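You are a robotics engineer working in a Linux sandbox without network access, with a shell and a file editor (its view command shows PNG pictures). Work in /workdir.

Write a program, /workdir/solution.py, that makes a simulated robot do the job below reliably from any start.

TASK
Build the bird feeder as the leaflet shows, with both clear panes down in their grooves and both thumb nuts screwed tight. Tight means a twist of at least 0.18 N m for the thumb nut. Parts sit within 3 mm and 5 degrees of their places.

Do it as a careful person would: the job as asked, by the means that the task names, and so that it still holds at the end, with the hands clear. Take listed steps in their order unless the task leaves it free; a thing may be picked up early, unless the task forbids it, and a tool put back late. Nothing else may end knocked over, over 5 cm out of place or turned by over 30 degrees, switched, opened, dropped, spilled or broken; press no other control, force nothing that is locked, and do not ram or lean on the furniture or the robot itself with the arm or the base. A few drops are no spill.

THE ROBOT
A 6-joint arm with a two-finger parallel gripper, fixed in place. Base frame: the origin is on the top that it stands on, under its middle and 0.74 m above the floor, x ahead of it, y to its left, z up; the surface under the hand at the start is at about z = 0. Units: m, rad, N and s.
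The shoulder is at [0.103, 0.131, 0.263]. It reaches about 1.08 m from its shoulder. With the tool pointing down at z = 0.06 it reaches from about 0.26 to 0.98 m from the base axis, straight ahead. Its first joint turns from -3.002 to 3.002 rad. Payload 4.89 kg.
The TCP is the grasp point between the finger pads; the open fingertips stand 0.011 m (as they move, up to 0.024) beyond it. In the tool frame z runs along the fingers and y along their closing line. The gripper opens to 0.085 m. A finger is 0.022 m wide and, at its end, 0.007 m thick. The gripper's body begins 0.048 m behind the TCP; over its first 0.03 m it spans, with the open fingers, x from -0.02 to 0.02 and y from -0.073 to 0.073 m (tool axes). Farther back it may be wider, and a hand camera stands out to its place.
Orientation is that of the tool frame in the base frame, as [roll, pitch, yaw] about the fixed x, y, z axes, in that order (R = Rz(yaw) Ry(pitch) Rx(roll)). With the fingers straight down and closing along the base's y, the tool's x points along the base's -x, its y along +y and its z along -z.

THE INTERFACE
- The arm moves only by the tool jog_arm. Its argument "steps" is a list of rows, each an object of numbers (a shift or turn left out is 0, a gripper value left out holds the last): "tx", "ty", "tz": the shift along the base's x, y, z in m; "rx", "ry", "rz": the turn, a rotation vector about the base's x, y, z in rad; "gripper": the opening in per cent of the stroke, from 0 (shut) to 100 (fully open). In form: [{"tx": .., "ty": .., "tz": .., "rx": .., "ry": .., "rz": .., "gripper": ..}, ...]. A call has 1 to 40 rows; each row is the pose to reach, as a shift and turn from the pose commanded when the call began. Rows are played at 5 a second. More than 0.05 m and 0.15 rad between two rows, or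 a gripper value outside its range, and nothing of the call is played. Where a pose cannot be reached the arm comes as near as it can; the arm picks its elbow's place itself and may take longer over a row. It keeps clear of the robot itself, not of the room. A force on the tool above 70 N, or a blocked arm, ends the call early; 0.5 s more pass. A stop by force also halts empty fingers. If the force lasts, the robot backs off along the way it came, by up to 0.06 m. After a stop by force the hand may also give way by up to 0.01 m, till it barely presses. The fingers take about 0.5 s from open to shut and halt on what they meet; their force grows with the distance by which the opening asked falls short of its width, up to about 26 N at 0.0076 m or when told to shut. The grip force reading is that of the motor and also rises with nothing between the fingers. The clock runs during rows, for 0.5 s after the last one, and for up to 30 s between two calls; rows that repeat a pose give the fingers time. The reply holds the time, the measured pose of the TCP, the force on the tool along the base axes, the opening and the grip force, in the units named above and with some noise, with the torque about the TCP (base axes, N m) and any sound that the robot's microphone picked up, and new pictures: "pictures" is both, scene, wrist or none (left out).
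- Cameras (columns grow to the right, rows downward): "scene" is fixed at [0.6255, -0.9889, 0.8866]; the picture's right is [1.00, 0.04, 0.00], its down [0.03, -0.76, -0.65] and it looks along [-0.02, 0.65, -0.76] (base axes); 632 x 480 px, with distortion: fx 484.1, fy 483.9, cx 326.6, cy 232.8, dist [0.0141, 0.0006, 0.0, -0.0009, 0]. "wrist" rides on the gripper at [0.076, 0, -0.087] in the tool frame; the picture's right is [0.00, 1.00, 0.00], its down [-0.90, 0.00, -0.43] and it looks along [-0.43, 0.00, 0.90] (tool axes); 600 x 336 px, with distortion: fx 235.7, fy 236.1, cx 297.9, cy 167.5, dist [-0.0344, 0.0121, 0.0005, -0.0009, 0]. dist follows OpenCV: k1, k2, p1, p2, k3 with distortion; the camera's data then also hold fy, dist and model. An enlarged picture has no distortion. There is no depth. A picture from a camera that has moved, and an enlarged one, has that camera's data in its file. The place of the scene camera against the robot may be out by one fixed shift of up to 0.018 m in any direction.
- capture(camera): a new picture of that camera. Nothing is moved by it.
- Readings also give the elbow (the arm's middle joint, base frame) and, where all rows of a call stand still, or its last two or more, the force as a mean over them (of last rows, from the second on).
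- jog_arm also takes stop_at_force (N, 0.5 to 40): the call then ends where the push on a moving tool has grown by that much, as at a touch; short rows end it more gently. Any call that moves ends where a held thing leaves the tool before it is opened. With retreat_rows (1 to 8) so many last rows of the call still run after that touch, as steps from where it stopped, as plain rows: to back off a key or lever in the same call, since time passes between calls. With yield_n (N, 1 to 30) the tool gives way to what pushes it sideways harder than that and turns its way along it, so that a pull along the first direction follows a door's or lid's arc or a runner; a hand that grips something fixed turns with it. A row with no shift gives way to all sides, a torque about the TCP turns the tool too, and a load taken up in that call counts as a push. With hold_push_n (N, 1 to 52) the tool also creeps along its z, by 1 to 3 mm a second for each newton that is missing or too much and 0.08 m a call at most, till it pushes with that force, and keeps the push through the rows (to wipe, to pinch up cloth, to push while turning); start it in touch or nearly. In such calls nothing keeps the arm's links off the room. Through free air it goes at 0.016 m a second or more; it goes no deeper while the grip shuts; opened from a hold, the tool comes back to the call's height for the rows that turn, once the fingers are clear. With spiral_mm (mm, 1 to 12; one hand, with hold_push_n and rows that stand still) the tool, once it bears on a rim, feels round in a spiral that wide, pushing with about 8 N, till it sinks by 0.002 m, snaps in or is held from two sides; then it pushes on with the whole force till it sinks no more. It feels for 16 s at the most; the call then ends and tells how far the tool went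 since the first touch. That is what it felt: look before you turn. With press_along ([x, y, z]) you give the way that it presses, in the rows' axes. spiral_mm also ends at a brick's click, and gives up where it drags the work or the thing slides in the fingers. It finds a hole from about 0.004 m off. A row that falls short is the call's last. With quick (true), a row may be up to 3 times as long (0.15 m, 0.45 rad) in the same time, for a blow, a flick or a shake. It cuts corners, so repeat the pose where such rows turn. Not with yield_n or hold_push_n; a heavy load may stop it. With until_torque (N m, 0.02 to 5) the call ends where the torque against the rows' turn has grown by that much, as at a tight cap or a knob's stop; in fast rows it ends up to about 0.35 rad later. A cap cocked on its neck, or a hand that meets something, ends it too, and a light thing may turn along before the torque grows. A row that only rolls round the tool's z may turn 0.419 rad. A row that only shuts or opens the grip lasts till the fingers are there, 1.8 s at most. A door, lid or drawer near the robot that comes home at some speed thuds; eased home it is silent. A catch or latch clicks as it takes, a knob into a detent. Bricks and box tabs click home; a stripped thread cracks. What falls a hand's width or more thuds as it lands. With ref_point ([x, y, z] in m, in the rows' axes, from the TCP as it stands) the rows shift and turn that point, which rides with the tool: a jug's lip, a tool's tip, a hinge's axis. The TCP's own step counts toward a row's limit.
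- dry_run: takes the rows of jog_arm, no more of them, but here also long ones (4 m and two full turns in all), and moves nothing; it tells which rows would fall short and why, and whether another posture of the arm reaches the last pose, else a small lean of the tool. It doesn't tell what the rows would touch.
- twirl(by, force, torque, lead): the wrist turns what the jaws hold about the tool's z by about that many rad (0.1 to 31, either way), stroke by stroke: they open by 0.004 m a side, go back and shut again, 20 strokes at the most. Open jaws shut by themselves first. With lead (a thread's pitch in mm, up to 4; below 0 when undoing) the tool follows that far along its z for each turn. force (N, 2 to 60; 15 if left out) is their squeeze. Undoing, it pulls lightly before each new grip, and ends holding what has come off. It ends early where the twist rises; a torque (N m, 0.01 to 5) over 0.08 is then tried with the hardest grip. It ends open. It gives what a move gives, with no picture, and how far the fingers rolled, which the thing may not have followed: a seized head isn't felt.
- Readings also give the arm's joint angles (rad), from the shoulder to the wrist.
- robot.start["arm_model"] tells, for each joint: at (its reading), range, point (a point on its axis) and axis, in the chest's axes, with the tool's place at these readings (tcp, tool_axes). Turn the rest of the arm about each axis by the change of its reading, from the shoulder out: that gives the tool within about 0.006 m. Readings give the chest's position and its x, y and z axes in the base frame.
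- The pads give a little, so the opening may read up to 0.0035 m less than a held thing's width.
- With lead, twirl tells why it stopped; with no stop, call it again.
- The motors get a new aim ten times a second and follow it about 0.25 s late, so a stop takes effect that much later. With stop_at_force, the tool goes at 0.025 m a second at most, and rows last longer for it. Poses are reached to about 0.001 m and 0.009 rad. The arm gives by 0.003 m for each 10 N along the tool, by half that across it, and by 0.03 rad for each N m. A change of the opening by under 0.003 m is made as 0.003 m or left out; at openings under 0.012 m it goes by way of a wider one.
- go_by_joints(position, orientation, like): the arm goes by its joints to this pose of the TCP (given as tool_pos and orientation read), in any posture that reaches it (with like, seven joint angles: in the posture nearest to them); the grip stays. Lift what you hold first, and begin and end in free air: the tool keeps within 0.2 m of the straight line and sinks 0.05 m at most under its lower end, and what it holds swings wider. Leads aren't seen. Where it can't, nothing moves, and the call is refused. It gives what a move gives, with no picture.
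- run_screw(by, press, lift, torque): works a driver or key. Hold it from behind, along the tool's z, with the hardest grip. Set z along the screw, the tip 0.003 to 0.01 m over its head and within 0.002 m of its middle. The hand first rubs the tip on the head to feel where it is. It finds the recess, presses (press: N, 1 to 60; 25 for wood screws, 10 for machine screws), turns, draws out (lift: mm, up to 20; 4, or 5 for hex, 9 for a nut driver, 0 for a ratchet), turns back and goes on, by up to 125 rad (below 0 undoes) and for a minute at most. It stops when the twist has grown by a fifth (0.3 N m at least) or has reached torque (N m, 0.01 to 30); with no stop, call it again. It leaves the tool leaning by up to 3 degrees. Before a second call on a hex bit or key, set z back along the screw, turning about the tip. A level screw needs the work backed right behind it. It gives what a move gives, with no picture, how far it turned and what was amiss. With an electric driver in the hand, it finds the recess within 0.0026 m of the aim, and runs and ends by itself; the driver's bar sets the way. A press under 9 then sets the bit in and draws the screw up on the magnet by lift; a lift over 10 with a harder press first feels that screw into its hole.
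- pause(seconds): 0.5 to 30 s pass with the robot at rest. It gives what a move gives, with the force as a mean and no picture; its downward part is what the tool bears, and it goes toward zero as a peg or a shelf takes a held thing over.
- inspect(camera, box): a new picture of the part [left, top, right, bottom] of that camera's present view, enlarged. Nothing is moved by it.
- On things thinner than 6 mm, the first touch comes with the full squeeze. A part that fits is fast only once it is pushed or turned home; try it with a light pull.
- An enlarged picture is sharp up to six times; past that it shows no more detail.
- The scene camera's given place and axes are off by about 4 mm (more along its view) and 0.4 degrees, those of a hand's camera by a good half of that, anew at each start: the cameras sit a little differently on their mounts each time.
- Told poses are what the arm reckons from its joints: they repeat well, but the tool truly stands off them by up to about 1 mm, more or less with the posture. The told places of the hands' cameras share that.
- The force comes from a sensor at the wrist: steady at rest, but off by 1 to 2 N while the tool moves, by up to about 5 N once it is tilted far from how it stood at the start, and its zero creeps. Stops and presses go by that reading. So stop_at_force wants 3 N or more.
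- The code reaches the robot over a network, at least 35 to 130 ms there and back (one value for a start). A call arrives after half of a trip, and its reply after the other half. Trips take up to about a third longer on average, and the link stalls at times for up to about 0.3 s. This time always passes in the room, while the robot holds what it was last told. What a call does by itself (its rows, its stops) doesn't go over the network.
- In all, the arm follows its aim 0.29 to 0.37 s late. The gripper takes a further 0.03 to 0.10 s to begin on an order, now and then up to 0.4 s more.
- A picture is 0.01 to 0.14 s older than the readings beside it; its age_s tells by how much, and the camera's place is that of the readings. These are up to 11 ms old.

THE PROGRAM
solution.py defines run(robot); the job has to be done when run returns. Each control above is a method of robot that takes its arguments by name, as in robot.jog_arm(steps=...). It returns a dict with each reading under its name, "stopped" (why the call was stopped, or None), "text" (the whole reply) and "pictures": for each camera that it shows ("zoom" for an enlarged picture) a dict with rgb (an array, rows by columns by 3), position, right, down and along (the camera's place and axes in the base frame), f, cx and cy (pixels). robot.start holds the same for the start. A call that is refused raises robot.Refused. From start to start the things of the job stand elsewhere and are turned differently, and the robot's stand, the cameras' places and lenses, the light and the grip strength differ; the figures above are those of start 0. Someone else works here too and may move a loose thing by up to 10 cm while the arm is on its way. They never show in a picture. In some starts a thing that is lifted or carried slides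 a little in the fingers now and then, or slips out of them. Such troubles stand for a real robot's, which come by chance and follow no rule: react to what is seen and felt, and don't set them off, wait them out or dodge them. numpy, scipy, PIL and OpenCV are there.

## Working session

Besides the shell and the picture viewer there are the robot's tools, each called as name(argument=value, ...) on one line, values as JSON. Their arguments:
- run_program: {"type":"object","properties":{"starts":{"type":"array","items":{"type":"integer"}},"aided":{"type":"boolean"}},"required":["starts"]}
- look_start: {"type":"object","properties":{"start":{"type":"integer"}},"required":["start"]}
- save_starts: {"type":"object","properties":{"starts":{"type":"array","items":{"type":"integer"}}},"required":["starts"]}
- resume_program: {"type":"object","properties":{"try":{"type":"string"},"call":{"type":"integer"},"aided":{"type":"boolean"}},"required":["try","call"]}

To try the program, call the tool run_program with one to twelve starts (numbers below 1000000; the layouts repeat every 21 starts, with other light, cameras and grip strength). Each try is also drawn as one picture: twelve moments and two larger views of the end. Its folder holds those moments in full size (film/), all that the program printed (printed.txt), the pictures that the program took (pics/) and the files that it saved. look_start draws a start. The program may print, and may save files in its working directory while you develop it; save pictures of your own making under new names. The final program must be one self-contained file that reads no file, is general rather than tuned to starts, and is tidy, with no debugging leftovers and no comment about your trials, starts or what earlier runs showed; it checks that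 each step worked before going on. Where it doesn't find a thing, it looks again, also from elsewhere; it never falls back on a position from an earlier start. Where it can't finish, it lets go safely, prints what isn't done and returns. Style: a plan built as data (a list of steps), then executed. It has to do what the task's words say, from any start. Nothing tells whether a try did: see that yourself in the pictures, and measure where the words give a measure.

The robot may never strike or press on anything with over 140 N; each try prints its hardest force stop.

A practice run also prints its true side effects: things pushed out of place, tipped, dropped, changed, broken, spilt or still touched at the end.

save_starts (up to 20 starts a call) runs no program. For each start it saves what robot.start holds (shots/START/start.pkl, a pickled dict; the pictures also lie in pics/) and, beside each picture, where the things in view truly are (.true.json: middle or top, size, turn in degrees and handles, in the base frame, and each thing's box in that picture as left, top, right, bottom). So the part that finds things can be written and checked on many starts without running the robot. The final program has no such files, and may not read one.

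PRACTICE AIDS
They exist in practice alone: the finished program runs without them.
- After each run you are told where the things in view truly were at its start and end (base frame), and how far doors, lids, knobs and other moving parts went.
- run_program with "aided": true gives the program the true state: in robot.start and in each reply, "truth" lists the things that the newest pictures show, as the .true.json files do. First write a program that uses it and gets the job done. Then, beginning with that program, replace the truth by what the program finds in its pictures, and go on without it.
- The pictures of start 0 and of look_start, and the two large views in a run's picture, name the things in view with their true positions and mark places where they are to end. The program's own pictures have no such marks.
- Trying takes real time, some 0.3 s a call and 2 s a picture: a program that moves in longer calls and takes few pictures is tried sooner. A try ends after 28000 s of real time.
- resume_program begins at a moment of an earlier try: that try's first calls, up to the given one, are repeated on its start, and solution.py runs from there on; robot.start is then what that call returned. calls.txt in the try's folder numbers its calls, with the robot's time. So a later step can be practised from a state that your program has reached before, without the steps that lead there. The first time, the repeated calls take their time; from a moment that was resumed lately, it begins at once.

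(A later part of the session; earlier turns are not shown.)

run_program(starts=[20,105,106,107,108,109,110,111,112,113,114,115])

```text
start 20: the program ran to its end; ended at 1116 s after 492 calls; force stops 0; side effects: none; picture: runs/047_start20/film.png
truly, at the start (base frame, m): feeder floor middle [0.557, -0.281, 0.085], turned -56.0 degrees; gable middle [0.349, -0.112, 0.061], turned -139.0 degrees; hopper pane middle [0.282, -0.169, 0.044], turned -49.0 degrees; perch middle [0.382, -0.449, 0.02], turned -45.0 degrees; suet peg middle [0.494, -0.549, 0.045], turned -22.0 degrees; suet roll middle [0.76, -0.771, 0.023], turned 145.0 degrees; water dish middle [0.442, -0.022, 0.017], turned 41.0 degrees; sealing washer middle [0.658, -0.733, 0.005], turned -88.0 degrees; gable middle [0.393, -0.074, 0.061], turned -139.0 degrees; hopper pane middle [0.312, -0.143, 0.044], turned -49.0 degrees; perch middle [0.413, -0.418, 0.02], turned -45.0 degrees; suet peg middle [0.512, -0.504, 0.045], turned -22.0 degrees; suet roll middle [0.657, -0.636, 0.023], turned -36.0 degrees; water dish middle [0.225, -0.047, 0.017], turned -19.0 degrees; sealing washer middle [0.605, -0.597, 0.005], turned 64.0 degrees; seed wedge middle [0.309, -0.284, 0.013], turned -45.0 degrees
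truly, at the end (base frame, m): feeder floor middle [0.556, -0.28, 0.085], turned -56.0 degrees; gable middle [0.518, -0.222, 0.073], turned -56.0 degrees; hopper pane middle [0.527, -0.301, 0.068], turned -56.0 degrees; perch middle [0.486, -0.327, 0.036], turned -56.0 degrees; suet peg middle [0.448, -0.199, 0.046], turned 5.0 degrees; suet roll middle [0.448, -0.199, 0.041], turned -129.0 degrees; water dish middle [0.59, -0.412, 0.023], turned -22.0 degrees; sealing washer middle [0.518, -0.222, 0.152], turned -72.0 degrees; gable middle [0.596, -0.339, 0.073], turned 124.0 degrees; perch middle [0.627, -0.233, 0.036], turned -56.0 degrees; suet peg middle [0.665, -0.362, 0.046], turned 0.0 degrees; suet roll middle [0.665, -0.361, 0.041], turned -29.0 degrees; water dish middle [0.521, -0.149, 0.023], turned -76.0 degrees; sealing washer middle [0.596, -0.338, 0.152], turned 80.0 degrees; feeder roof middle [0.557, -0.28, 0.119], turned -56.0 degrees; thumb nut middle [0.595, -0.338, 0.165], turned -72.0 degrees
The bird feeder is built.

start 105: the program ran to its end; ended at 1196 s after 514 calls; force stops 0; side effects: none; picture: runs/047_start105/film.png
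truly, at the start (base frame, m): feeder floor middle [0.557, -0.267, 0.085], turned -54.0 degrees; gable middle [0.384, 0.002, 0.061], turned -115.0 degrees; hopper pane middle [0.347, -0.079, 0.044], turned -25.0 degrees; perch middle [0.462, -0.499, 0.02], turned -38.0 degrees; suet peg middle [0.632, -0.506, 0.045], turned -65.0 degrees; suet roll middle [0.598, -0.653, 0.023], turned 9.0 degrees; water dish middle [0.291, -0.147, 0.017], turned -50.0 degrees; sealing washer middle [0.356, -0.333, 0.005], turned 8.0 degrees; gable middle [0.408, 0.053, 0.061], turned -115.0 degrees; hopper pane middle [0.364, -0.043, 0.044], turned -25.0 degrees; perch middle [0.49, -0.465, 0.02], turned -38.0 degrees; suet peg middle [0.676, -0.485, 0.045], turned -65.0 degrees; suet roll middle [0.664, -0.606, 0.023], turned 123.0 degrees; water dish middle [0.198, -0.281, 0.017], turned 56.0 degrees; sealing washer middle [0.48, -0.596, 0.005], turned -84.0 degrees; seed wedge middle [0.281, -0.256, 0.013], turned -50.0 degrees
truly, at the end (base frame, m): feeder floor middle [0.556, -0.266, 0.085], turned -54.0 degrees; gable middle [0.598, -0.322, 0.073], turned 126.0 degrees; perch middle [0.488, -0.317, 0.036], turned -54.0 degrees; suet peg middle [0.444, -0.189, 0.046], turned -52.0 degrees; suet roll middle [0.444, -0.19, 0.041], turned 31.0 degrees; water dish middle [0.595, -0.396, 0.023], turned -59.0 degrees; sealing washer middle [0.597, -0.322, 0.152], turned 40.0 degrees; gable middle [0.514, -0.21, 0.073], turned -54.0 degrees; hopper pane middle [0.527, -0.287, 0.068], turned -54.0 degrees; perch middle [0.624, -0.216, 0.036], turned -54.0 degrees; suet peg middle [0.668, -0.342, 0.046], turned -53.0 degrees; suet roll middle [0.668, -0.343, 0.041], turned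 145.0 degrees; water dish middle [0.516, -0.137, 0.023], turned 107.0 degrees; sealing washer middle [0.515, -0.21, 0.152], turned -54.0 degrees; feeder roof middle [0.556, -0.266, 0.119], turned 126.0 degrees; thumb nut middle [0.514, -0.21, 0.165], turned -85.0 degrees
The bird feeder is built.

start 106: the program ran to its end; ended at 1108 s after 479 calls; force stops 0; side effects: none; picture: runs/047_start106/film.png
truly, at the start (base frame, m): feeder floor middle [0.556, -0.264, 0.085], turned -46.0 degrees; gable middle [0.381, -0.084, 0.061], turned -158.0 degrees; hopper pane middle [0.299, -0.118, 0.044], turned -68.0 degrees; perch middle [0.429, -0.451, 0.02], turned -34.0 degrees; suet peg middle [0.634, -0.572, 0.045], turned -14.0 degrees; suet roll middle [0.763, -0.684, 0.023], turned -32.0 degrees; water dish middle [0.235, -0.182, 0.017], turned -32.0 degrees; sealing washer middle [0.641, -0.698, 0.005], turned -20.0 degrees; gable middle [0.434, -0.063, 0.061], turned -158.0 degrees; hopper pane middle [0.336, -0.103, 0.044], turned -68.0 degrees; perch middle [0.454, -0.415, 0.02], turned -34.0 degrees; suet peg middle [0.645, -0.526, 0.045], turned -14.0 degrees; suet roll middle [0.514, -0.547, 0.023], turned -48.0 degrees; water dish middle [0.178, -0.249, 0.017], turned -83.0 degrees; sealing washer middle [0.313, -0.411, 0.005], turned 94.0 degrees; seed wedge middle [0.28, -0.331, 0.013], turned -75.0 degrees
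truly, at the end (base frame, m): feeder floor middle [0.556, -0.262, 0.085], turned -46.0 degrees; gable middle [0.508, -0.212, 0.073], turned -46.0 degrees; perch middle [0.495, -0.321, 0.036], turned -46.0 degrees; suet peg middle [0.435, -0.201, 0.046], turned 0.0 degrees; suet roll middle [0.435, -0.201, 0.041], turned -19.0 degrees; water dish middle [0.612, -0.386, 0.023], turned -21.0 degrees; sealing washer middle [0.507, -0.212, 0.152], turned -10.0 degrees; gable middle [0.604, -0.313, 0.073], turned 134.0 degrees; perch middle [0.617, -0.204, 0.036], turned -46.0 degrees; suet peg middle [0.677, -0.324, 0.046], turned -6.0 degrees; suet roll middle [0.677, -0.324, 0.041], turned -29.0 degrees; water dish middle [0.5, -0.139, 0.023], turned -43.0 degrees; sealing washer middle [0.604, -0.312, 0.152], turned 129.0 degrees; feeder roof middle [0.555, -0.263, 0.119], turned -46.0 degrees; thumb nut middle [0.604, -0.313, 0.165], turned 25.0 degrees; thumb nut middle [0.507, -0.212, 0.165], turned -162.0 degrees
The bird feeder is built.

start 107: the program ran to its end; ended at 1092 s after 472 calls; force stops 0; side effects: none; picture: runs/047_start107/film.png
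truly, at the start (base frame, m): feeder floor middle [0.536, -0.296, 0.085], turned -42.0 degrees; gable middle [0.315, -0.086, 0.061], turned -104.0 degrees; hopper pane middle [0.293, -0.172, 0.044], turned -14.0 degrees; perch middle [0.393, -0.437, 0.02], turned -54.0 degrees; suet peg middle [0.494, -0.539, 0.045], turned -54.0 degrees; suet roll middle [0.663, -0.505, 0.023], turned -41.0 degrees; water dish middle [0.276, -0.404, 0.017], turned 43.0 degrees; sealing washer middle [0.658, -0.591, 0.005], turned -106.0 degrees; gable middle [0.329, -0.031, 0.061], turned -104.0 degrees; hopper pane middle [0.303, -0.133, 0.044], turned -14.0 degrees; perch middle [0.429, -0.411, 0.02], turned -54.0 degrees; suet peg middle [0.533, -0.51, 0.045], turned -54.0 degrees; suet roll middle [0.606, -0.675, 0.023], turned 12.0 degrees; water dish middle [0.188, -0.196, 0.017], turned 109.0 degrees; sealing washer middle [0.731, -0.25, 0.005], turned 178.0 degrees; seed wedge middle [0.296, -0.332, 0.013], turned -51.0 degrees
truly, at the end (base frame, m): feeder floor middle [0.535, -0.295, 0.085], turned -42.0 degrees; gable middle [0.588, -0.342, 0.073], turned 138.0 degrees; perch middle [0.479, -0.359, 0.036], turned -42.0 degrees; suet peg middle [0.41, -0.244, 0.046], turned -47.0 degrees; suet roll middle [0.661, -0.346, 0.041], turned -29.0 degrees; water dish middle [0.601, -0.413, 0.023], turned 80.0 degrees; sealing washer middle [0.483, -0.249, 0.152], turned -99.0 degrees; gable middle [0.483, -0.249, 0.073], turned -42.0 degrees; hopper pane middle [0.511, -0.322, 0.068], turned -42.0 degrees; perch middle [0.592, -0.232, 0.036], turned -42.0 degrees; suet peg middle [0.661, -0.346, 0.046], turned -29.0 degrees; suet roll middle [0.41, -0.244, 0.041],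 turned 21.0 degrees; water dish middle [0.469, -0.177, 0.023], turned 169.0 degrees; sealing washer middle [0.588, -0.341, 0.152], turned 175.0 degrees; seed wedge middle [0.536, -0.295, 0.031], turned -42.0 degrees; feeder roof middle [0.536, -0.295, 0.119], turned 139.0 degrees
The bird feeder is built.

start 108: the program ran to its end; ended at 1127 s after 499 calls; force stops 0; side effects: none; picture: runs/047_start108/film.png
truly, at the start (base frame, m): feeder floor middle [0.565, -0.273, 0.085], turned -40.0 degrees; gable middle [0.385, -0.077, 0.061], turned -143.0 degrees; hopper pane middle [0.314, -0.13, 0.044], turned -53.0 degrees; perch middle [0.405, -0.459, 0.02], turned -37.0 degrees; suet peg middle [0.482, -0.547, 0.045], turned -48.0 degrees; suet roll middle [0.848, -0.667, 0.023], turned 37.0 degrees; water dish middle [0.269, -0.199, 0.017], turned -16.0 degrees; sealing washer middle [0.772, -0.595, 0.005], turned 8.0 degrees; gable middle [0.431, -0.043, 0.061], turned -143.0 degrees; hopper pane middle [0.346, -0.106, 0.044], turned -53.0 degrees; perch middle [0.431, -0.423, 0.02], turned -37.0 degrees; suet peg middle [0.518, -0.515, 0.045], turned -48.0 degrees; suet roll middle [0.72, -0.704, 0.023], turned 177.0 degrees; water dish middle [0.294, 0.005, 0.017], turned -50.0 degrees; sealing washer middle [0.593, -0.535, 0.005], turned 120.0 degrees; seed wedge middle [0.328, -0.278, 0.013], turned -34.0 degrees
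truly, at the end (base frame, m): feeder floor middle [0.564, -0.271, 0.085], turned -39.0 degrees; gable middle [0.618, -0.315, 0.073], turned 140.0 degrees; hopper pane middle [0.541, -0.299, 0.068], turned -40.0 degrees; perch middle [0.51, -0.337, 0.036], turned -39.0 degrees; suet peg middle [0.437, -0.225, 0.046], turned -33.0 degrees; suet roll middle [0.437, -0.224, 0.041], turned 90.0 degrees; water dish middle [0.635, -0.388, 0.023], turned 7.0 degrees; sealing washer middle [0.51, -0.227, 0.152], turned 146.0 degrees; gable middle [0.51, -0.227, 0.073], turned -40.0 degrees; perch middle [0.618, -0.206, 0.036], turned -40.0 degrees; suet peg middle [0.691, -0.318, 0.046], turned -21.0 degrees; suet roll middle [0.691, -0.318, 0.041], turned -171.0 degrees; water dish middle [0.494, -0.155, 0.023], turned -25.0 degrees; sealing washer middle [0.619, -0.316, 0.152], turned 138.0 degrees; seed wedge middle [0.564, -0.271, 0.031], turned -39.0 degrees; feeder roof middle [0.564, -0.271, 0.119], turned -39.0 degrees
The bird feeder is built.

start 109: the program ran to its end; ended at 215 s after 160 calls; force stops 15, the hardest at 107 N; side effects: none; picture: runs/047_start109/film.png
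truly, at the start (base frame, m): feeder floor middle [0.526, -0.285, 0.085], turned -49.0 degrees; gable middle [0.355, -0.056, 0.061], turned -141.0 degrees; hopper pane middle [0.286, -0.112, 0.044], turned -51.0 degrees; perch middle [0.376, -0.441, 0.02], turned -56.0 degrees; suet peg middle [0.481, -0.543, 0.045], turned -36.0 degrees; suet roll middle [0.719, -0.659, 0.023], turned -116.0 degrees; water dish middle [0.238, -0.32, 0.017], turned 139.0 degrees; sealing washer middle [0.657, -0.475, 0.005], turned -14.0 degrees; gable middle [0.399, -0.019, 0.061], turned -141.0 degrees; hopper pane middle [0.317, -0.087, 0.044], turned -51.0 degrees; perch middle [0.412, -0.417, 0.02], turned -56.0 degrees; suet peg middle [0.509, -0.504, 0.045], turned -36.0 degrees; suet roll middle [0.629, -0.691, 0.023], turned -43.0 degrees; water dish middle [0.189, -0.152, 0.017], turned -32.0 degrees; sealing washer middle [0.639, -0.561, 0.005], turned 46.0 degrees; seed wedge middle [0.3, -0.287, 0.013], turned -46.0 degrees
truly, at the end (base frame, m): feeder floor middle [0.526, -0.285, 0.085], turned -49.0 degrees; gable middle [0.355, -0.056, 0.061], turned -141.0 degrees; hopper pane middle [0.286, -0.112, 0.044], turned -51.0 degrees; perch middle [0.376, -0.441, 0.02], turned -56.0 degrees; suet peg middle [0.481, -0.543, 0.045], turned -36.0 degrees; suet roll middle [0.719, -0.659, 0.023], turned -116.0 degrees; water dish middle [0.238, -0.32, 0.017], turned 139.0 degrees; sealing washer middle [0.657, -0.475, 0.005], turned -14.0 degrees; gable middle [0.399, -0.019, 0.061], turned -141.0 degrees; hopper pane middle [0.317, -0.087, 0.044], turned -51.0 degrees; perch middle [0.412, -0.417, 0.02], turned -56.0 degrees; suet peg middle [0.509, -0.504, 0.045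], turned -36.0 degrees; suet roll middle [0.629, -0.691, 0.023], turned -43.0 degrees; water dish middle [0.189, -0.152, 0.017], turned -32.0 degrees; sealing washer middle [0.639, -0.561, 0.005], turned 46.0 degrees; seed wedge middle [0.3, -0.287, 0.013], turned -46.0 degrees
ped in row 7: the force on the tool passed its limit at 70 N (the readings are from after the stop); the commanded pose is now the measured one
Trouble with the seed wedge: the arm didn't get through: stopped in row 9: the force on the tool passed its limit at 97 N (the readings are from after the stop); the commanded pose is now the measured one
Trouble with the seed wedge: the arm didn't get through: it fell short of its aim
Trouble with the seed wedge: the arm didn't get through: stopped in row 11: the force on the tool passed its limit at 79 N (the readings are from after the stop); the commanded pose is now the measured one
Trouble with the seed wedge: the arm didn't get through: stopped in row 10: the force on the tool passed its limit at 81 N (the readings are from after the stop); the commanded pose is now the measured one
Trouble with the seed wedge: the arm didn't get through: stopped in row 8: the force on the tool passed its limit at 93 N (the readings are from after the stop); the commanded pose is now the measured one
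Trouble with the seed wedge: the arm didn't get through: stopped in row 8: the force on the tool passed its limit at 80 N (the readings are from after the stop); the commanded pose is now the measured one
Trouble with the seed wedge: the arm didn't get through: stopped in row 7: the force on the tool passed its limit at 97 N (the readings are from after the stop); the commanded pose is now the measured one
Trouble with the seed wedge: the arm didn't get through: stopped in row 8: the force on the tool passed its limit at 85 N (the readings are from after the stop); the commanded pose is now the measured one
Trouble with the seed wedge: the arm didn't get through: stopped in row 9: the force on the tool passed its limit at 85 N (the readings are from after the stop); the commanded pose is now the measured one
Trouble with the seed wedge: the arm didn't get through: stopped in row 10: the force on the tool passed its limit at 80 N (the readings are from after the stop); the commanded pose is now the measured one
Trouble with the seed wedge: the arm didn't get through: stopped in row 8: the force on the tool passed its limit at 82 N (the readings are from after the stop); the commanded pose is now the measured one
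Stopped: the seed wedge can't be put in its place
Not done: seed wedge, perch, perch, water dish, water dish, suet peg, suet peg, suet roll, suet roll, gable, gable, pane, pane, roof, washer, washer, thumb nut, thumb nut

start 110: the program ran to its end; ended at 1220 s after 500 calls; force stops 0; side effects: none; picture: runs/047_start110/film.png
truly, at the start (base frame, m): feeder floor middle [0.268, 0.533, 0.085], turned 56.0 degrees; gable middle [0.069, 0.337, 0.061], turned -38.0 degrees; hopper pane middle [0.138, 0.282, 0.044], turned 52.0 degrees; perch middle [0.483, 0.404, 0.02], turned 47.0 degrees; suet peg middle [0.578, 0.504, 0.045], turned 39.0 degrees; suet roll middle [0.704, 0.769, 0.023], turned 143.0 degrees; water dish middle [0.239, 0.21, 0.017], turned -11.0 degrees; sealing washer middle [0.518, 0.614, 0.005], turned 57.0 degrees; gable middle [0.024, 0.372, 0.061], turned -38.0 degrees; hopper pane middle [0.107, 0.306, 0.044], turned 52.0 degrees; perch middle [0.451, 0.434, 0.02], turned 47.0 degrees; suet peg middle [0.548, 0.542, 0.045], turned 39.0 degrees; suet roll middle [0.684, 0.628, 0.023], turned 101.0 degrees; water dish middle [0.332, 0.243, 0.017], turned 176.0 degrees; sealing washer middle [0.74, 0.693, 0.005], turned 122.0 degrees; seed wedge middle [0.301, 0.325, 0.013], turned 45.0 degrees
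truly, at the end (base frame, m): feeder floor middle [0.267, 0.532, 0.085], turned 56.0 degrees; gable middle [0.306, 0.59, 0.073], turned -125.0 degrees; hopper pane middle [0.296, 0.512, 0.068], turned 55.0 degrees; perch middle [0.336, 0.484, 0.036], turned 56.0 degrees; suet peg middle [0.232, 0.401, 0.046], turned 64.0 degrees; suet roll middle [0.231, 0.401, 0.041], turned 165.0 degrees; water dish middle [0.157, 0.451, 0.023], turned 2.0 degrees; sealing washer middle [0.305, 0.59, 0.152], turned 76.0 degrees; gable middle [0.227, 0.474, 0.073], turned 55.0 degrees; perch middle [0.197, 0.58, 0.036], turned 56.0 degrees; suet peg middle [0.302, 0.663, 0.046], turned 58.0 degrees; suet roll middle [0.302, 0.663, 0.041], turned 113.0 degrees; water dish middle [0.376, 0.612, 0.023], turned -156.0 degrees; sealing washer middle [0.227, 0.474, 0.152], turned 117.0 degrees; seed wedge middle [0.266, 0.532, 0.031], turned 56.0 degrees; feeder roof middle [0.266, 0.532, 0.119], turned -125.0 degrees
Trouble with the suet roll: the suet roll left the fingers
The bird feeder is built.

start 111: the program ran to its end; ended at 1253 s after 571 calls; force stops 0; side effects: none; picture: runs/047_start111/film.png
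truly, at the start (base frame, m): feeder floor middle [0.508, -0.302, 0.085], turned -31.0 degrees; gable middle [0.355, -0.089, 0.061], turned -140.0 degrees; hopper pane middle [0.287, -0.147, 0.044], turned -50.0 degrees; perch middle [0.394, -0.505, 0.02], turned -59.0 degrees; suet peg middle [0.465, -0.61, 0.045], turned -57.0 degrees; suet roll middle [0.565, -0.632, 0.023], turned -163.0 degrees; water dish middle [0.223, -0.418, 0.017], turned 7.0 degrees; sealing washer middle [0.523, -0.677, 0.005], turned -128.0 degrees; gable middle [0.398, -0.052, 0.061], turned -140.0 degrees; hopper pane middle [0.318, -0.121, 0.044], turned -50.0 degrees; perch middle [0.432, -0.483, 0.02], turned -59.0 degrees; suet peg middle [0.505, -0.584, 0.045], turned -57.0 degrees; suet roll middle [0.724, -0.797, 0.023], turned 13.0 degrees; water dish middle [0.225, -0.189, 0.017], turned 118.0 degrees; sealing washer middle [0.598, -0.688, 0.005], turned 152.0 degrees; seed wedge middle [0.306, -0.381, 0.013], turned -56.0 degrees
truly, at the end (base frame, m): feeder floor middle [0.507, -0.299, 0.085], turned -32.0 degrees; gable middle [0.567, -0.336, 0.073], turned 148.0 degrees; hopper pane middle [0.489, -0.33, 0.068], turned -31.0 degrees; perch middle [0.463, -0.372, 0.036], turned -32.0 degrees; suet peg middle [0.374, -0.27, 0.046], turned -33.0 degrees; suet roll middle [0.64, -0.327, 0.041], turned -146.0 degrees; water dish middle [0.421, -0.194, 0.023], turned 41.0 degrees; sealing washer middle [0.567, -0.336, 0.152], turned -107.0 degrees; gable middle [0.447, -0.262, 0.073], turned -32.0 degrees; perch middle [0.552, -0.227, 0.036], turned -32.0 degrees; suet peg middle [0.64, -0.328, 0.046], turned -36.0 degrees; suet roll middle [0.375, -0.27, 0.041],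 turned 74.0 degrees; water dish middle [0.593, -0.405, 0.023], turned 139.0 degrees; sealing washer middle [0.447, -0.263, 0.152], turned 163.0 degrees; seed wedge middle [0.507, -0.299, 0.031], turned -32.0 degrees; feeder roof middle [0.508, -0.299, 0.119], turned 148.0 degrees
Trouble with the washer: the washer left the fingers
The bird feeder is built.

start 112: the program ran to its end; ended at 1074 s after 465 calls; force stops 0; side effects: none; picture: runs/047_start112/film.png
truly, at the start (base frame, m): feeder floor middle [0.519, -0.328, 0.085], turned -42.0 degrees; gable middle [0.351, -0.044, 0.061], turned -127.0 degrees; hopper pane middle [0.297, -0.115, 0.044], turned -37.0 degrees; perch middle [0.375, -0.49, 0.02], turned -31.0 degrees; suet peg middle [0.447, -0.584, 0.045], turned -55.0 degrees; suet roll middle [0.541, -0.665, 0.023], turned 5.0 degrees; water dish middle [0.16, -0.329, 0.017], turned 178.0 degrees; sealing washer middle [0.616, -0.773, 0.005], turned -12.0 degrees; gable middle [0.385, 0.001, 0.061], turned -127.0 degrees; hopper pane middle [0.321, -0.083, 0.044], turned -37.0 degrees; perch middle [0.397, -0.452, 0.02], turned -31.0 degrees; suet peg middle [0.486, -0.557, 0.045], turned -55.0 degrees; suet roll middle [0.668, -0.73, 0.023], turned 53.0 degrees; water dish middle [0.253, -0.201, 0.017], turned -27.0 degrees; sealing washer middle [0.67, -0.469, 0.005], turned -88.0 degrees; seed wedge middle [0.288, -0.309, 0.013], turned -54.0 degrees
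truly, at the end (base frame, m): feeder floor middle [0.518, -0.327, 0.085], turned -42.0 degrees; gable middle [0.57, -0.374, 0.073], turned 137.0 degrees; perch middle [0.461, -0.389, 0.036], turned -42.0 degrees; suet peg middle [0.392, -0.273, 0.046], turned -42.0 degrees; suet roll middle [0.643, -0.38, 0.041], turned 19.0 degrees; water dish middle [0.453, -0.207, 0.023], turned -131.0 degrees; sealing washer middle [0.465, -0.28, 0.152], turned 144.0 degrees; gable middle [0.466, -0.28, 0.073], turned -42.0 degrees; hopper pane middle [0.493, -0.354, 0.068], turned -42.0 degrees; perch middle [0.575, -0.264, 0.036], turned -42.0 degrees; suet peg middle [0.642, -0.38, 0.046], turned -28.0 degrees; suet roll middle [0.393, -0.273, 0.041], turned -151.0 degrees; water dish middle [0.582, -0.446, 0.023], turned -32.0 degrees; sealing washer middle [0.57, -0.373, 0.152], turned -80.0 degrees; seed wedge middle [0.518, -0.326, 0.031], turned -42.0 degrees; feeder roof middle [0.518, -0.327, 0.119], turned -42.0 degrees
The bird feeder is built.

start 113: the program ran to its end; ended at 834 s after 404 calls; force stops 0; side effects: none; picture: runs/047_start113/film.png
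truly, at the start (base frame, m): feeder floor middle [0.527, -0.312, 0.085], turned -45.0 degrees; gable middle [0.343, -0.101, 0.061], turned -159.0 degrees; hopper pane middle [0.26, -0.132, 0.044], turned -69.0 degrees; perch middle [0.392, -0.456, 0.02], turned -49.0 degrees; suet peg middle [0.48, -0.562, 0.045], turned -35.0 degrees; suet roll middle [0.626, -0.698, 0.023], turned -26.0 degrees; water dish middle [0.279, -0.427, 0.017], turned -146.0 degrees; sealing washer middle [0.432, -0.62, 0.005], turned -36.0 degrees; gable middle [0.396, -0.081, 0.061], turned -159.0 degrees; hopper pane middle [0.297, -0.118, 0.044], turned -69.0 degrees; perch middle [0.426, -0.427, 0.02], turned -49.0 degrees; suet peg middle [0.508, -0.523, 0.045], turned -35.0 degrees; suet roll middle [0.791, -0.703, 0.023], turned 89.0 degrees; water dish middle [0.171, -0.28, 0.017], turned -63.0 degrees; sealing washer middle [0.75, -0.417, 0.005], turned 134.0 degrees; seed wedge middle [0.265, -0.256, 0.013], turned -38.0 degrees
truly, at the end (base frame, m): feeder floor middle [0.527, -0.312, 0.085], turned -45.0 degrees; gable middle [0.478, -0.262, 0.073], turned -45.0 degrees; hopper pane middle [0.259, -0.133, 0.044], turned -69.0 degrees; perch middle [0.467, -0.372, 0.036], turned -45.0 degrees; suet peg middle [0.405, -0.253, 0.046], turned -43.0 degrees; suet roll middle [0.65, -0.371, 0.041], turned -3.0 degrees; water dish middle [0.586, -0.434, 0.023], turned -113.0 degrees; sealing washer middle [0.432, -0.62, 0.005], turned -36.0 degrees; gable middle [0.577, -0.361, 0.073], turned 135.0 degrees; hopper pane middle [0.553, -0.286, 0.068], turned -45.0 degrees; perch middle [0.588, -0.252, 0.036], turned -45.0 degrees; suet peg middle [0.65, -0.371, 0.046],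 turned -16.0 degrees; suet roll middle [0.406, -0.253, 0.041], turned 141.0 degrees; water dish middle [0.469, -0.189, 0.023], turned -18.0 degrees; sealing washer middle [0.75, -0.417, 0.005], turned 134.0 degrees; seed wedge middle [0.528, -0.312, 0.031], turned 134.0 degrees
Trouble with the suet roll: the suet roll left the fingers
Trouble with the pane: no clear way for the arm
Trouble with the pane: no grip reaches the pane
Trouble with the pane: no grip reaches the pane
Trouble with the pane: no grip reaches the pane
Trouble with the pane: no grip reaches the pane
Trouble with the pane: no grip reaches the pane
Trouble with the pane: no grip reaches the pane
Trouble with the pane: no grip reaches the pane
Trouble with the pane: no grip reaches the pane
Trouble with the pane: no grip reaches the pane
Stopped: the pane can't be put in its place
Not done: pane, roof, washer, washer, thumb nut, thumb nut

start 114: the program ran to its end; ended at 1104 s after 498 calls; force stops 0; side effects: none; picture: runs/047_start114/film.png
truly, at the start (base frame, m): feeder floor middle [0.573, -0.311, 0.085], turned -39.0 degrees; gable middle [0.35, -0.056, 0.061], turned -106.0 degrees; hopper pane middle [0.325, -0.141, 0.044], turned -16.0 degrees; perch middle [0.453, -0.478, 0.02], turned -46.0 degrees; suet peg middle [0.535, -0.564, 0.045], turned -46.0 degrees; suet roll middle [0.713, -0.772, 0.023], turned -162.0 degrees; water dish middle [0.276, -0.368, 0.017], turned 85.0 degrees; sealing washer middle [0.373, -0.481, 0.005], turned 149.0 degrees; gable middle [0.366, -0.002, 0.061], turned -106.0 degrees; hopper pane middle [0.336, -0.103, 0.044], turned -16.0 degrees; perch middle [0.484, -0.448, 0.02], turned -46.0 degrees; suet peg middle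 [0.57, -0.53, 0.045], turned -46.0 degrees; suet roll middle [0.86, -0.668, 0.023], turned -106.0 degrees; water dish middle [0.243, -0.209, 0.017], turned 40.0 degrees; sealing washer middle [0.726, -0.452, 0.005], turned -127.0 degrees; seed wedge middle [0.379, -0.352, 0.013], turned -57.0 degrees
truly, at the end (base frame, m): feeder floor middle [0.571, -0.31, 0.085], turned -40.0 degrees; gable middle [0.626, -0.354, 0.073], turned 140.0 degrees; perch middle [0.517, -0.375, 0.036], turned -40.0 degrees; suet peg middle [0.444, -0.262, 0.046], turned -38.0 degrees; suet roll middle [0.445, -0.263, 0.041], turned -159.0 degrees; water dish middle [0.642, -0.426, 0.023], turned 118.0 degrees; sealing washer middle [0.518, -0.265, 0.152], turned 178.0 degrees; gable middle [0.518, -0.265, 0.073], turned -40.0 degrees; hopper pane middle [0.549, -0.339, 0.068], turned -40.0 degrees; perch middle [0.626, -0.244, 0.036], turned -39.0 degrees; suet peg middle [0.699, -0.356, 0.046], turned -23.0 degrees; suet roll middle [0.699, -0.355, 0.041], turned -175.0 degrees; water dish middle [0.502, -0.193, 0.023], turned 54.0 degrees; sealing washer middle [0.626, -0.354, 0.152], turned -118.0 degrees; feeder roof middle [0.572, -0.31, 0.119], turned -40.0 degrees; thumb nut middle [0.625, -0.354, 0.165], turned 148.0 degrees
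The bird feeder is built.

start 115: the program ran to its end; ended at 1205 s after 517 calls; force stops 0; side effects: none; picture: runs/047_start115/film.png
truly, at the start (base frame, m): feeder floor middle [0.552, -0.271, 0.085], turned -47.0 degrees; gable middle [0.351, -0.098, 0.061], turned -127.0 degrees; hopper pane middle [0.298, -0.169, 0.044], turned -37.0 degrees; perch middle [0.389, -0.431, 0.02], turned -57.0 degrees; suet peg middle [0.477, -0.56, 0.045], turned -52.0 degrees; suet roll middle [0.667, -0.546, 0.023], turned -82.0 degrees; water dish middle [0.331, 0.079, 0.017], turned -149.0 degrees; sealing washer middle [0.78, -0.692, 0.005], turned 106.0 degrees; gable middle [0.385, -0.052, 0.061], turned -127.0 degrees; hopper pane middle [0.322, -0.137, 0.044], turned -37.0 degrees; perch middle [0.426, -0.407, 0.02], turned -57.0 degrees; suet peg middle [0.514, -0.53, 0.045], turned -52.0 degrees; suet roll middle [0.568, -0.624, 0.023], turned -158.0 degrees; water dish middle [0.184, -0.187, 0.017], turned -7.0 degrees; sealing washer middle [0.714, -0.648, 0.005], turned 19.0 degrees; seed wedge middle [0.285, -0.273, 0.013], turned -36.0 degrees
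truly, at the end (base frame, m): feeder floor middle [0.551, -0.27, 0.085], turned -47.0 degrees; gable middle [0.598, -0.321, 0.073], turned 132.0 degrees; perch middle [0.489, -0.328, 0.036], turned -47.0 degrees; suet peg middle [0.431, -0.206, 0.046], turned -33.0 degrees; suet roll middle [0.671, -0.334, 0.041], turned -69.0 degrees; water dish middle [0.497, -0.146, 0.023], turned 166.0 degrees; sealing washer middle [0.503, -0.219, 0.152], turned 100.0 degrees; gable middle [0.503, -0.219, 0.073], turned -47.0 degrees; perch middle [0.613, -0.212, 0.036], turned -47.0 degrees; suet peg middle [0.671, -0.333, 0.046], turned -34.0 degrees; suet roll middle [0.431, -0.207, 0.041], turned -151.0 degrees; water dish middle [0.604, -0.394, 0.023], turned -44.0 degrees; sealing washer middle [0.599, -0.321, 0.152], turned 21.0 degrees; feeder roof middle [0.551, -0.27, 0.119], turned 133.0 degrees; thumb nut middle [0.598, -0.321, 0.165], turned 15.0 degrees; thumb nut middle [0.503, -0.218, 0.165], turned 145.0 degrees
Trouble with the suet roll: the suet roll left the fingers
The bird feeder is built.
```

```bash
cd /workdir; ls runs/047_start109 runs/047_start109/pics | head -60 | tr '\n' ' '; echo; cut -c1-220 runs/047_start109/printed.txt | head -8; sed -n 25,70p runs/047_start109/calls.txt | cut -c1-200
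```

```text
runs/047_start109: calls.txt film film.png pics printed.txt solution.py  runs/047_start109/pics: 000_scene.json 000_scene.png 000_wrist.json 000_wrist.png 002_scene.json 002_scene.png 006_wrist.json 006_wrist.png 007_zoom.json 007_zoom.png 010_wrist.json 010_wrist.png 014_wrist.json 014_wrist.png 017_wrist.json 017_wrist.png 018_zoom.json 018_zoom.png 022_wrist.json 022_wrist.png 025_wrist.json 025_wrist.png 026_zoom.json 026_zoom.png 030_wrist.json 030_wrist.png 031_scene.json 031_scene.png 032_zoom.json 032_zoom.png 037_wrist.json 037_wrist.png 040_wrist.json 040_wrist.png 044_wrist.json 044_wrist.png 047_wrist.json 047_wrist.png 052_wrist.json 052_wrist.png 059_wrist.json 059_wrist.png 060_zoom.json 060_zoom.png 085_wrist.json 085_wrist.png 086_zoom.json 086_zoom.png 093_wrist.json 093_wrist.png 094_zoom.json 
Trouble with the seed wedge: the arm didn't get through: stopped in row 9: the force on the tool passed its limit at 78 N (the readings are from after the stop); the commanded pose is now the measured one
Trouble with the seed wedge: the arm didn't get through: stopped in row 6: the force on the tool passed its limit at 77 N (the readings are from after the stop); the commanded pose is now the measured one
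Trouble with the seed wedge: the arm didn't get through: stopped in row 8: the force on the tool passed its limit at 107 N (the readings are from after the stop); the commanded pose is now the measured one
Trouble with the seed wedge: the arm didn't get through: stopped in row 7: the force on the tool passed its limit at 70 N (the readings are from after the stop); the commanded pose is now the measured one
Trouble with the seed wedge: the arm didn't get through: stopped in row 9: the force on the tool passed its limit at 97 N (the readings are from after the stop); the commanded pose is now the measured one
Trouble with the seed wedge: the arm didn't get through: it fell short of its aim
Trouble with the seed wedge: the arm didn't get through: stopped in row 11: the force on the tool passed its limit at 79 N (the readings are from after the stop); the commanded pose is now the measured one
Trouble with the seed wedge: the arm didn't get through: stopped in row 10: the force on the tool passed its limit at 81 N (the readings are from after the stop); the commanded pose is now the measured one
25 29.7 s jog_arm
26 29.8 s capture
27 32.7 s capture
28 32.8 s inspect
29 53.0 s dry_run
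30 58.2 s jog_arm
31 58.2 s capture
32 58.4 s dry_run
33 61.3 s jog_arm
34 61.4 s capture
35 61.5 s dry_run
36 65.9 s jog_arm
37 66.0 s capture
38 66.1 s dry_run
39 70.3 s jog_arm
40 70.3 s capture
41 70.5 s dry_run
42 76.0 s jog_arm
43 80.6 s jog_arm
44 80.7 s capture
45 89.7 s dry_run
46 90.2 s dry_run
47 94.2 s jog_arm
48 96.6 s jog_arm
49 96.6 s capture
50 96.7 s inspect
51 97.0 s dry_run
52 99.4 s jog_arm
53 101.4 s jog_arm
54 101.5 s dry_run
55 103.3 s jog_arm
56 105.4 s jog_arm
57 105.5 s dry_run
58 108.1 s jog_arm
59 109.9 s jog_arm
60 110.0 s dry_run
61 111.8 s jog_arm
62 114.6 s jog_arm
63 114.7 s dry_run
64 117.0 s jog_arm
65 118.8 s jog_arm
66 118.8 s dry_run
67 121.0 s jog_arm
68 123.6 s jog_arm
69 123.7 s dry_run
70 125.6 s jog_arm
```

View /workdir/runs/047_start109/film.png

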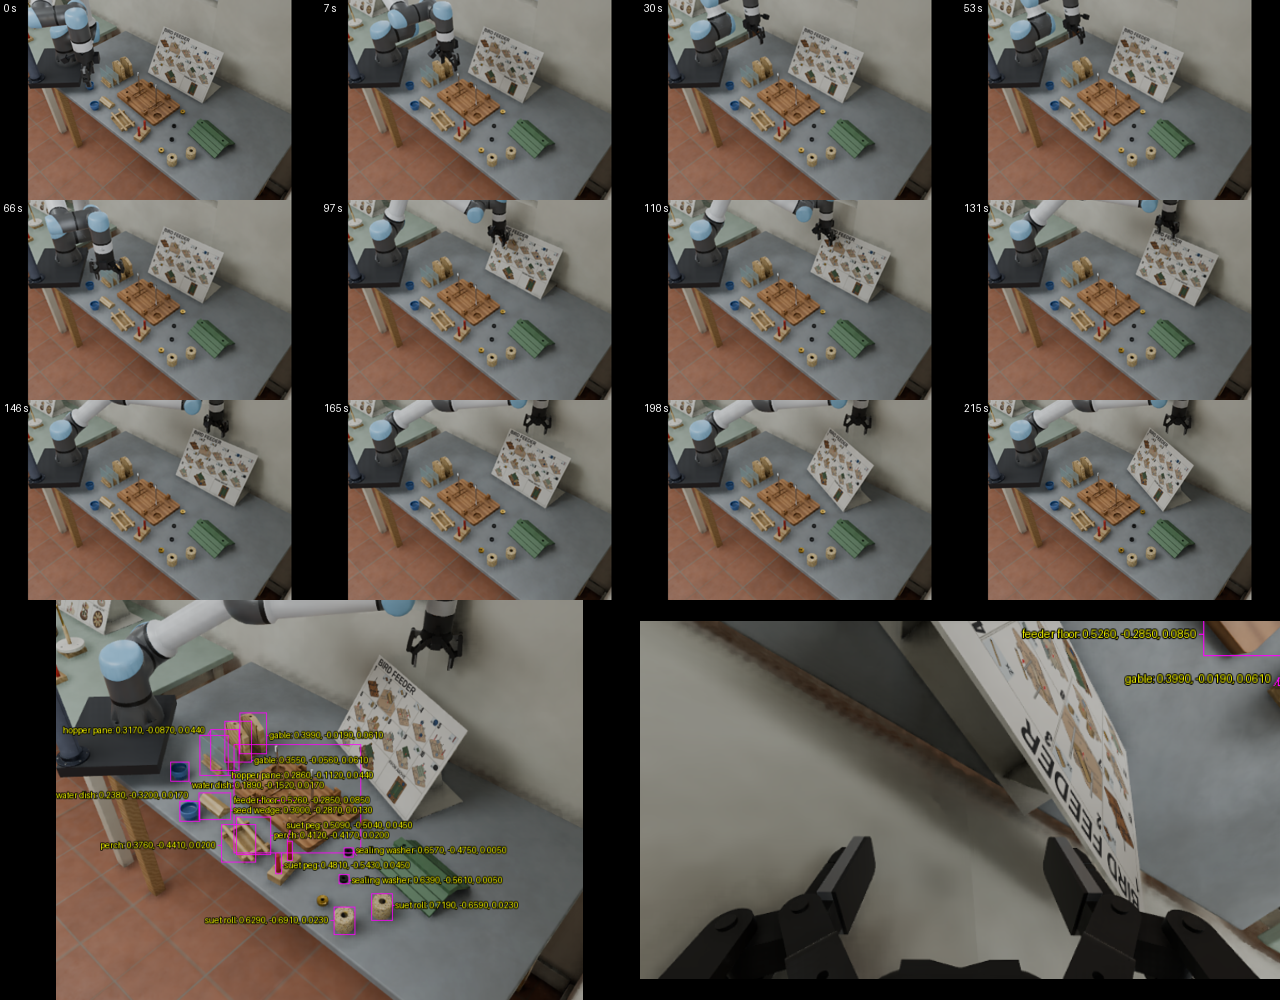

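```bash
cd /workdir; cat exp/dev_tail.py | head -150; cp solution.py solution_047_final.py
```

```text
# ======================================================================== development only
import pickle, time, sys, traceback, base64
np.set_printoptions(precision=1, suppress=True, linewidth=200)
LOG, TRACE, CALLS, STATES = [], open('trace.txt', 'w'), [0], {}
KINDS = {k.name: k for k in list(globals().values()) if isinstance(k, Kind)}
def say(*a):
    print(*a, file=TRACE); TRACE.flush()
def brief(T):
    return '%s %s' % (T[:3, 3] * 1000, np.round(rotvec(T[:3, :3]) / DEG, 2).tolist())
SKIP = ('time', 'tool_pos', 'orientation', 'contact_force', 'wrist_torque', 'finger_gap', 'gripper_force', 'joint angles', 'elbow', 'chest position', 'chest axes', 'mean force')
class Rec:
    def __init__(self, robot): self.robot, self.start, self.b, self.tag, self.Refused, self.cpu, self.t = robot, robot.start, None, '', robot.Refused, time.process_time(), 0
    def __getattr__(self, name):
        def call(**kw):
            CALLS[0] += 1
            if time.process_time() - self.cpu > 8: say('   (cpu %.0f s)' % (time.process_time() - self.cpu))
            r = getattr(self.robot, name)(**kw)
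            for c, p in (r.get('pictures') or {}).items():
                p = dict(p); rgb = p.pop('rgb'); p['png'] = cv2.imencode('.webp', np.ascontiguousarray(rgb), [cv2.IMWRITE_WEBP_QUALITY, 97])[1]
                LOG.append(dict(tag=self.tag, call=CALLS[0], cam=kw.get('camera'), zoom=c == 'zoom', pic=p, T=self.b.arm.T, gap=self.b.arm.gap, truth=r.get('truth'), world=world(self.b), lost=[(t.kind.name, t.T) for t in self.b.bench.lost], twist=self.b.arm.mounts['wrist'].twist))
                say('   #%d pic %d %s %s' % (CALLS[0], len(LOG) - 1, kw.get('camera'), 'zoom' * (c == 'zoom')))
            if name == 'dry_run' and r.get('would fall short'): say('   #%d dry %s' % (CALLS[0], r['text'].replace('\n', ' ')[:200]))
            if 'tool_pos' in r and name != 'dry_run':
                opts = {k: v for k, v in kw.items() if k != 'steps'}; self.t = r['time']
                last = kw['steps'][-1] if 'steps' in kw else {}
                text = [x for x in r['text'].split('\n') if x.split(':')[0] not in SKIP and not x.startswith('joints allow')]
                text = ' | '.join(text).replace(": the force on the tool changed by as much as was asked; the commanded pose now lies on the row's line, as far along as the tool got", ' (touch)')
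                say('   #%d %s n=%d %s d=%s t=%.0f at %s F=%s tq=%s gap=%.1f g=%.0f %s%s' % (CALLS[0], name, len(kw.get('steps', [])), ','.join('%s=%s' % (k[:6], v) for k, v in opts.items() if k != 'press_along'), np.array([last.get(k, 0) for k in ('tx', 'ty', 'tz')]) * 1000, r['time'], np.array(r['tool_pos']) * 1000, np.array(r['contact_force']), np.round(r['wrist_torque'], 2).tolist(), r['finger_gap'] * 1000, r['gripper_force'], 'STOP ' if r['stopped'] else '', text[:500]))
            self.cpu = time.process_time()
            return r
        return call
def world(b, th=None):
    th = th or b.bench.things
    return [(t.kind.name, t.local.copy(), -2 if t.carrier is b.arm else th.index(t.carrier) if t.carrier else -1) for t in th]
def keep(b, key):
    th, a = b.bench.things + b.bench.lost, b.arm
    last = dict(tool_pos=a.T[:3, 3], orientation=Rotation.from_matrix(a.T[:3, :3]).as_euler('xyz'), finger_gap=a.gap, stopped=None, contact_force=a.force)
    STATES[key] = dict(call=CALLS[0], world=world(b, th), lost=len(b.bench.lost), aim=a.aim, last=last, pics=PICS, mounts={k: (m.told, m.twist.copy()) for k, m in a.mounts.items()}, table=b.bench.table, walls=b.bench.walls, hold=b.hold,
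                       done={PLAN.index(s): th.index(b.parts[s]) for s in b.done}, parts={PLAN.index(s): th.index(p) for s, p in b.parts.items() if p in th}, tight=[th.index(p) for p in b.tight if p in th])
def restore(b, state):
    th = [Thing(KINDS[n], T) for n, T, c in state['world']]
    for t, (n, T, c) in zip(th, state['world']):
        t.carrier = b.arm if c == -2 else None if c == -1 else th[c]
    n = len(th) - state['lost']
    b.bench.things, b.bench.lost, b.bench.pedestal, b.hold = th[:n], th[n:], th[0], state['hold']
    b.bench.chart_table()
    if 'walls' in state: b.bench.table, b.bench.walls = state['table'], state['walls']
    b.done, b.tight = {PLAN[s] for s in state['done']}, {th[p] for p in state['tight']}
    b.parts = {PLAN[s]: th[p] for s, p in state.get('parts', state['done']).items()}
    for k, (told, twist) in state['mounts'].items():
        b.arm.mounts[k].told, b.arm.mounts[k].twist = told, twist
    b.arm.overview.told = b.arm.mounts['scene'].told
    b.arm.aim, b.arm.moves = state['aim'], 8
class Upto(Exception): pass
def traced(cls, name):
    f = getattr(cls, name)
    def g(self, *a, **k):
        if name == 'do' and PLAN.index(a[0]) >= UPTO: raise Upto
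        if name == 'do' and a[0] is not getattr(self, 'last_step', None): self.last_step = a[0]; say('STEP', PLAN.index(a[0]), a[0].kind.name, 'call', CALLS[0], 't=%.0f' % self.arm.robot.t); keep(self, 's%d' % PLAN.index(a[0]))
        if name == 'advance': keep(self, 'c%d' % CALLS[0])
        if name != 'do': say(' > %s %s' % (name, ' '.join(getattr(getattr(x, 'kind', x), 'name', '') for x in a)), 'c%d' % CALLS[0] if name == 'advance' else '')
        old, self.arm.robot.tag = self.arm.robot.tag, name
        try:
            r = f(self, *a, **k)
        except Trouble as e:
            if not getattr(e, 'said', 0): say(' ! %s: %s' % (name, e)); e.said = 1
            raise
        finally:
            self.arm.robot.tag = old
        if name == 'check': p = a[0]; say(' < check', 'LOST' * (p not in self.bench.things), brief(inverse(p.kind.nearest(self.floor.T @ a[1].seat, p.T)) @ p.T))
        if name == 'choose' and r: t = r[0]; say(' < choose cost %.1f pinch %s lean %.0f open %.0f berth %s' % (t.cost, t.grip.pinch.point, 180 - tilt_of(t.take(a[0])) / DEG, t.pick.opening * 1000, t.berth.carrier.kind.name if t.berth.carrier else 'table'))
        if name == 'sight' and r: say(' < sight gone', r.kind.name)
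        if name in ('find_part', 'find_holder'): say(' < found', brief(a[0].T), a[0].carrier.kind.name if a[0].carrier else '')
        if name == 'make_out': say(' < make_out m=%.2f c=%.2f n=%d %s' % (r.match, r.colour, r.count, brief(r.T)))
        return r
    setattr(cls, name, g)
for _n in TRACED:
    traced(Builder, _n)
_fit = fit
def fit(shape, T, *a, **k):
    r = _fit(shape, T, *a, **k)
    who = sys._getframe(1); who = who.f_back.f_code.co_name if who.f_code.co_name.startswith('<') else who.f_code.co_name
    if who not in ('match_near', 'fit', 'make_out'):
        say('   fit[%s] %s m=%.2f n=%d moved %s' % (who, next((k.name for k in KINDS.values() if k.shape is shape), 'group'), r.match, r.count, brief(inverse(T) @ r.T)))
    return r
_sure = sure
def sure(f):
    if sys._getframe(1).f_code.co_name != 'take_stock': say('   sure? %.2f+%.2f at %s' % (f.match, f.colour, f.T[:3, 3] * 1000))
    return _sure(f)
if DROPS:
    _travel = Builder.travel
    def travel(self, goal, opening=None, path=None):
        step = next((i for i, s in enumerate(PLAN) if s not in self.done), None)
        if self.held and step in DROPS:
            share = DROPS.pop(step); path = path or self.route(goal)
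            self.go(*path[1:max(2, int(len(path) * share))], step=17 * MM); say(' * dev drop'); self.arm.grip(self.hold + 0.03); self.mind_grip()
        _travel(self, goal, opening, path)
    Builder.travel = travel
def run(robot):
    global PICS
    rec = Rec(robot)
    if -1 in DROPS:
        rng = np.random.default_rng(int(robot.start['pictures']['scene']['rgb'].sum()))
        w = np.array([1.5, 1, 1, .5, .5, 1.2, 1.2, .3, .3, 1, 1, 1, 1, 2, .6, .6, .5, .5])
        for k in rng.choice(18, DROPS.pop(-1), False, w / w.sum()):
            DROPS[int(k)] = round(float(rng.uniform(0.1, 0.3) if rng.random() < 0.55 else rng.uniform(0.3, 0.85)), 2)
        print('drops', dict(sorted(DROPS.items())))
    if RESUME:
        state = pickle.loads(base64.b64decode(RESUME)); CALLS[0] = state['call']
        pics = {c: dict(p, rgb=np.zeros(p['shape'], np.uint8)) for c, p in state['pics'].items()}
        rec.start = dict(rec.start if 'tool_pos' in rec.start else state['last'], pictures=pics)
    PICS = {c: dict({k: v for k, v in p.items() if k != 'rgb'}, shape=p['rgb'].shape) for c, p in rec.start['pictures'].items()}
    rec.b = b = Builder(rec)
    try:
        if RESUME: restore(b, state); b.survey = lambda: None
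        if 'experiment' in globals(): experiment(b)
        else:
            try: b.build()
            except Upto: pass
            except Trouble as e:
                print('Stopped:', e); say('STOPPED', e); rec.tag = 'end'; b.arm.look(); b.arm.look('scene')
            keep(b, 'end'); b.withdraw()
        print('left', [i for i, s in enumerate(PLAN[:UPTO]) if s not in b.done], 't=%.0f' % rec.t); say('END')
    except Exception as e:
        traceback.print_exc(file=TRACE); print('FAILED', repr(e))
    finally:
        TRACE.flush()
        pickle.dump(dict(log=LOG, states=STATES, world=world(b), mounts={k: (m.told, m.twist) for k, m in b.arm.mounts.items()}), open('log.pkl', 'wb'))
```

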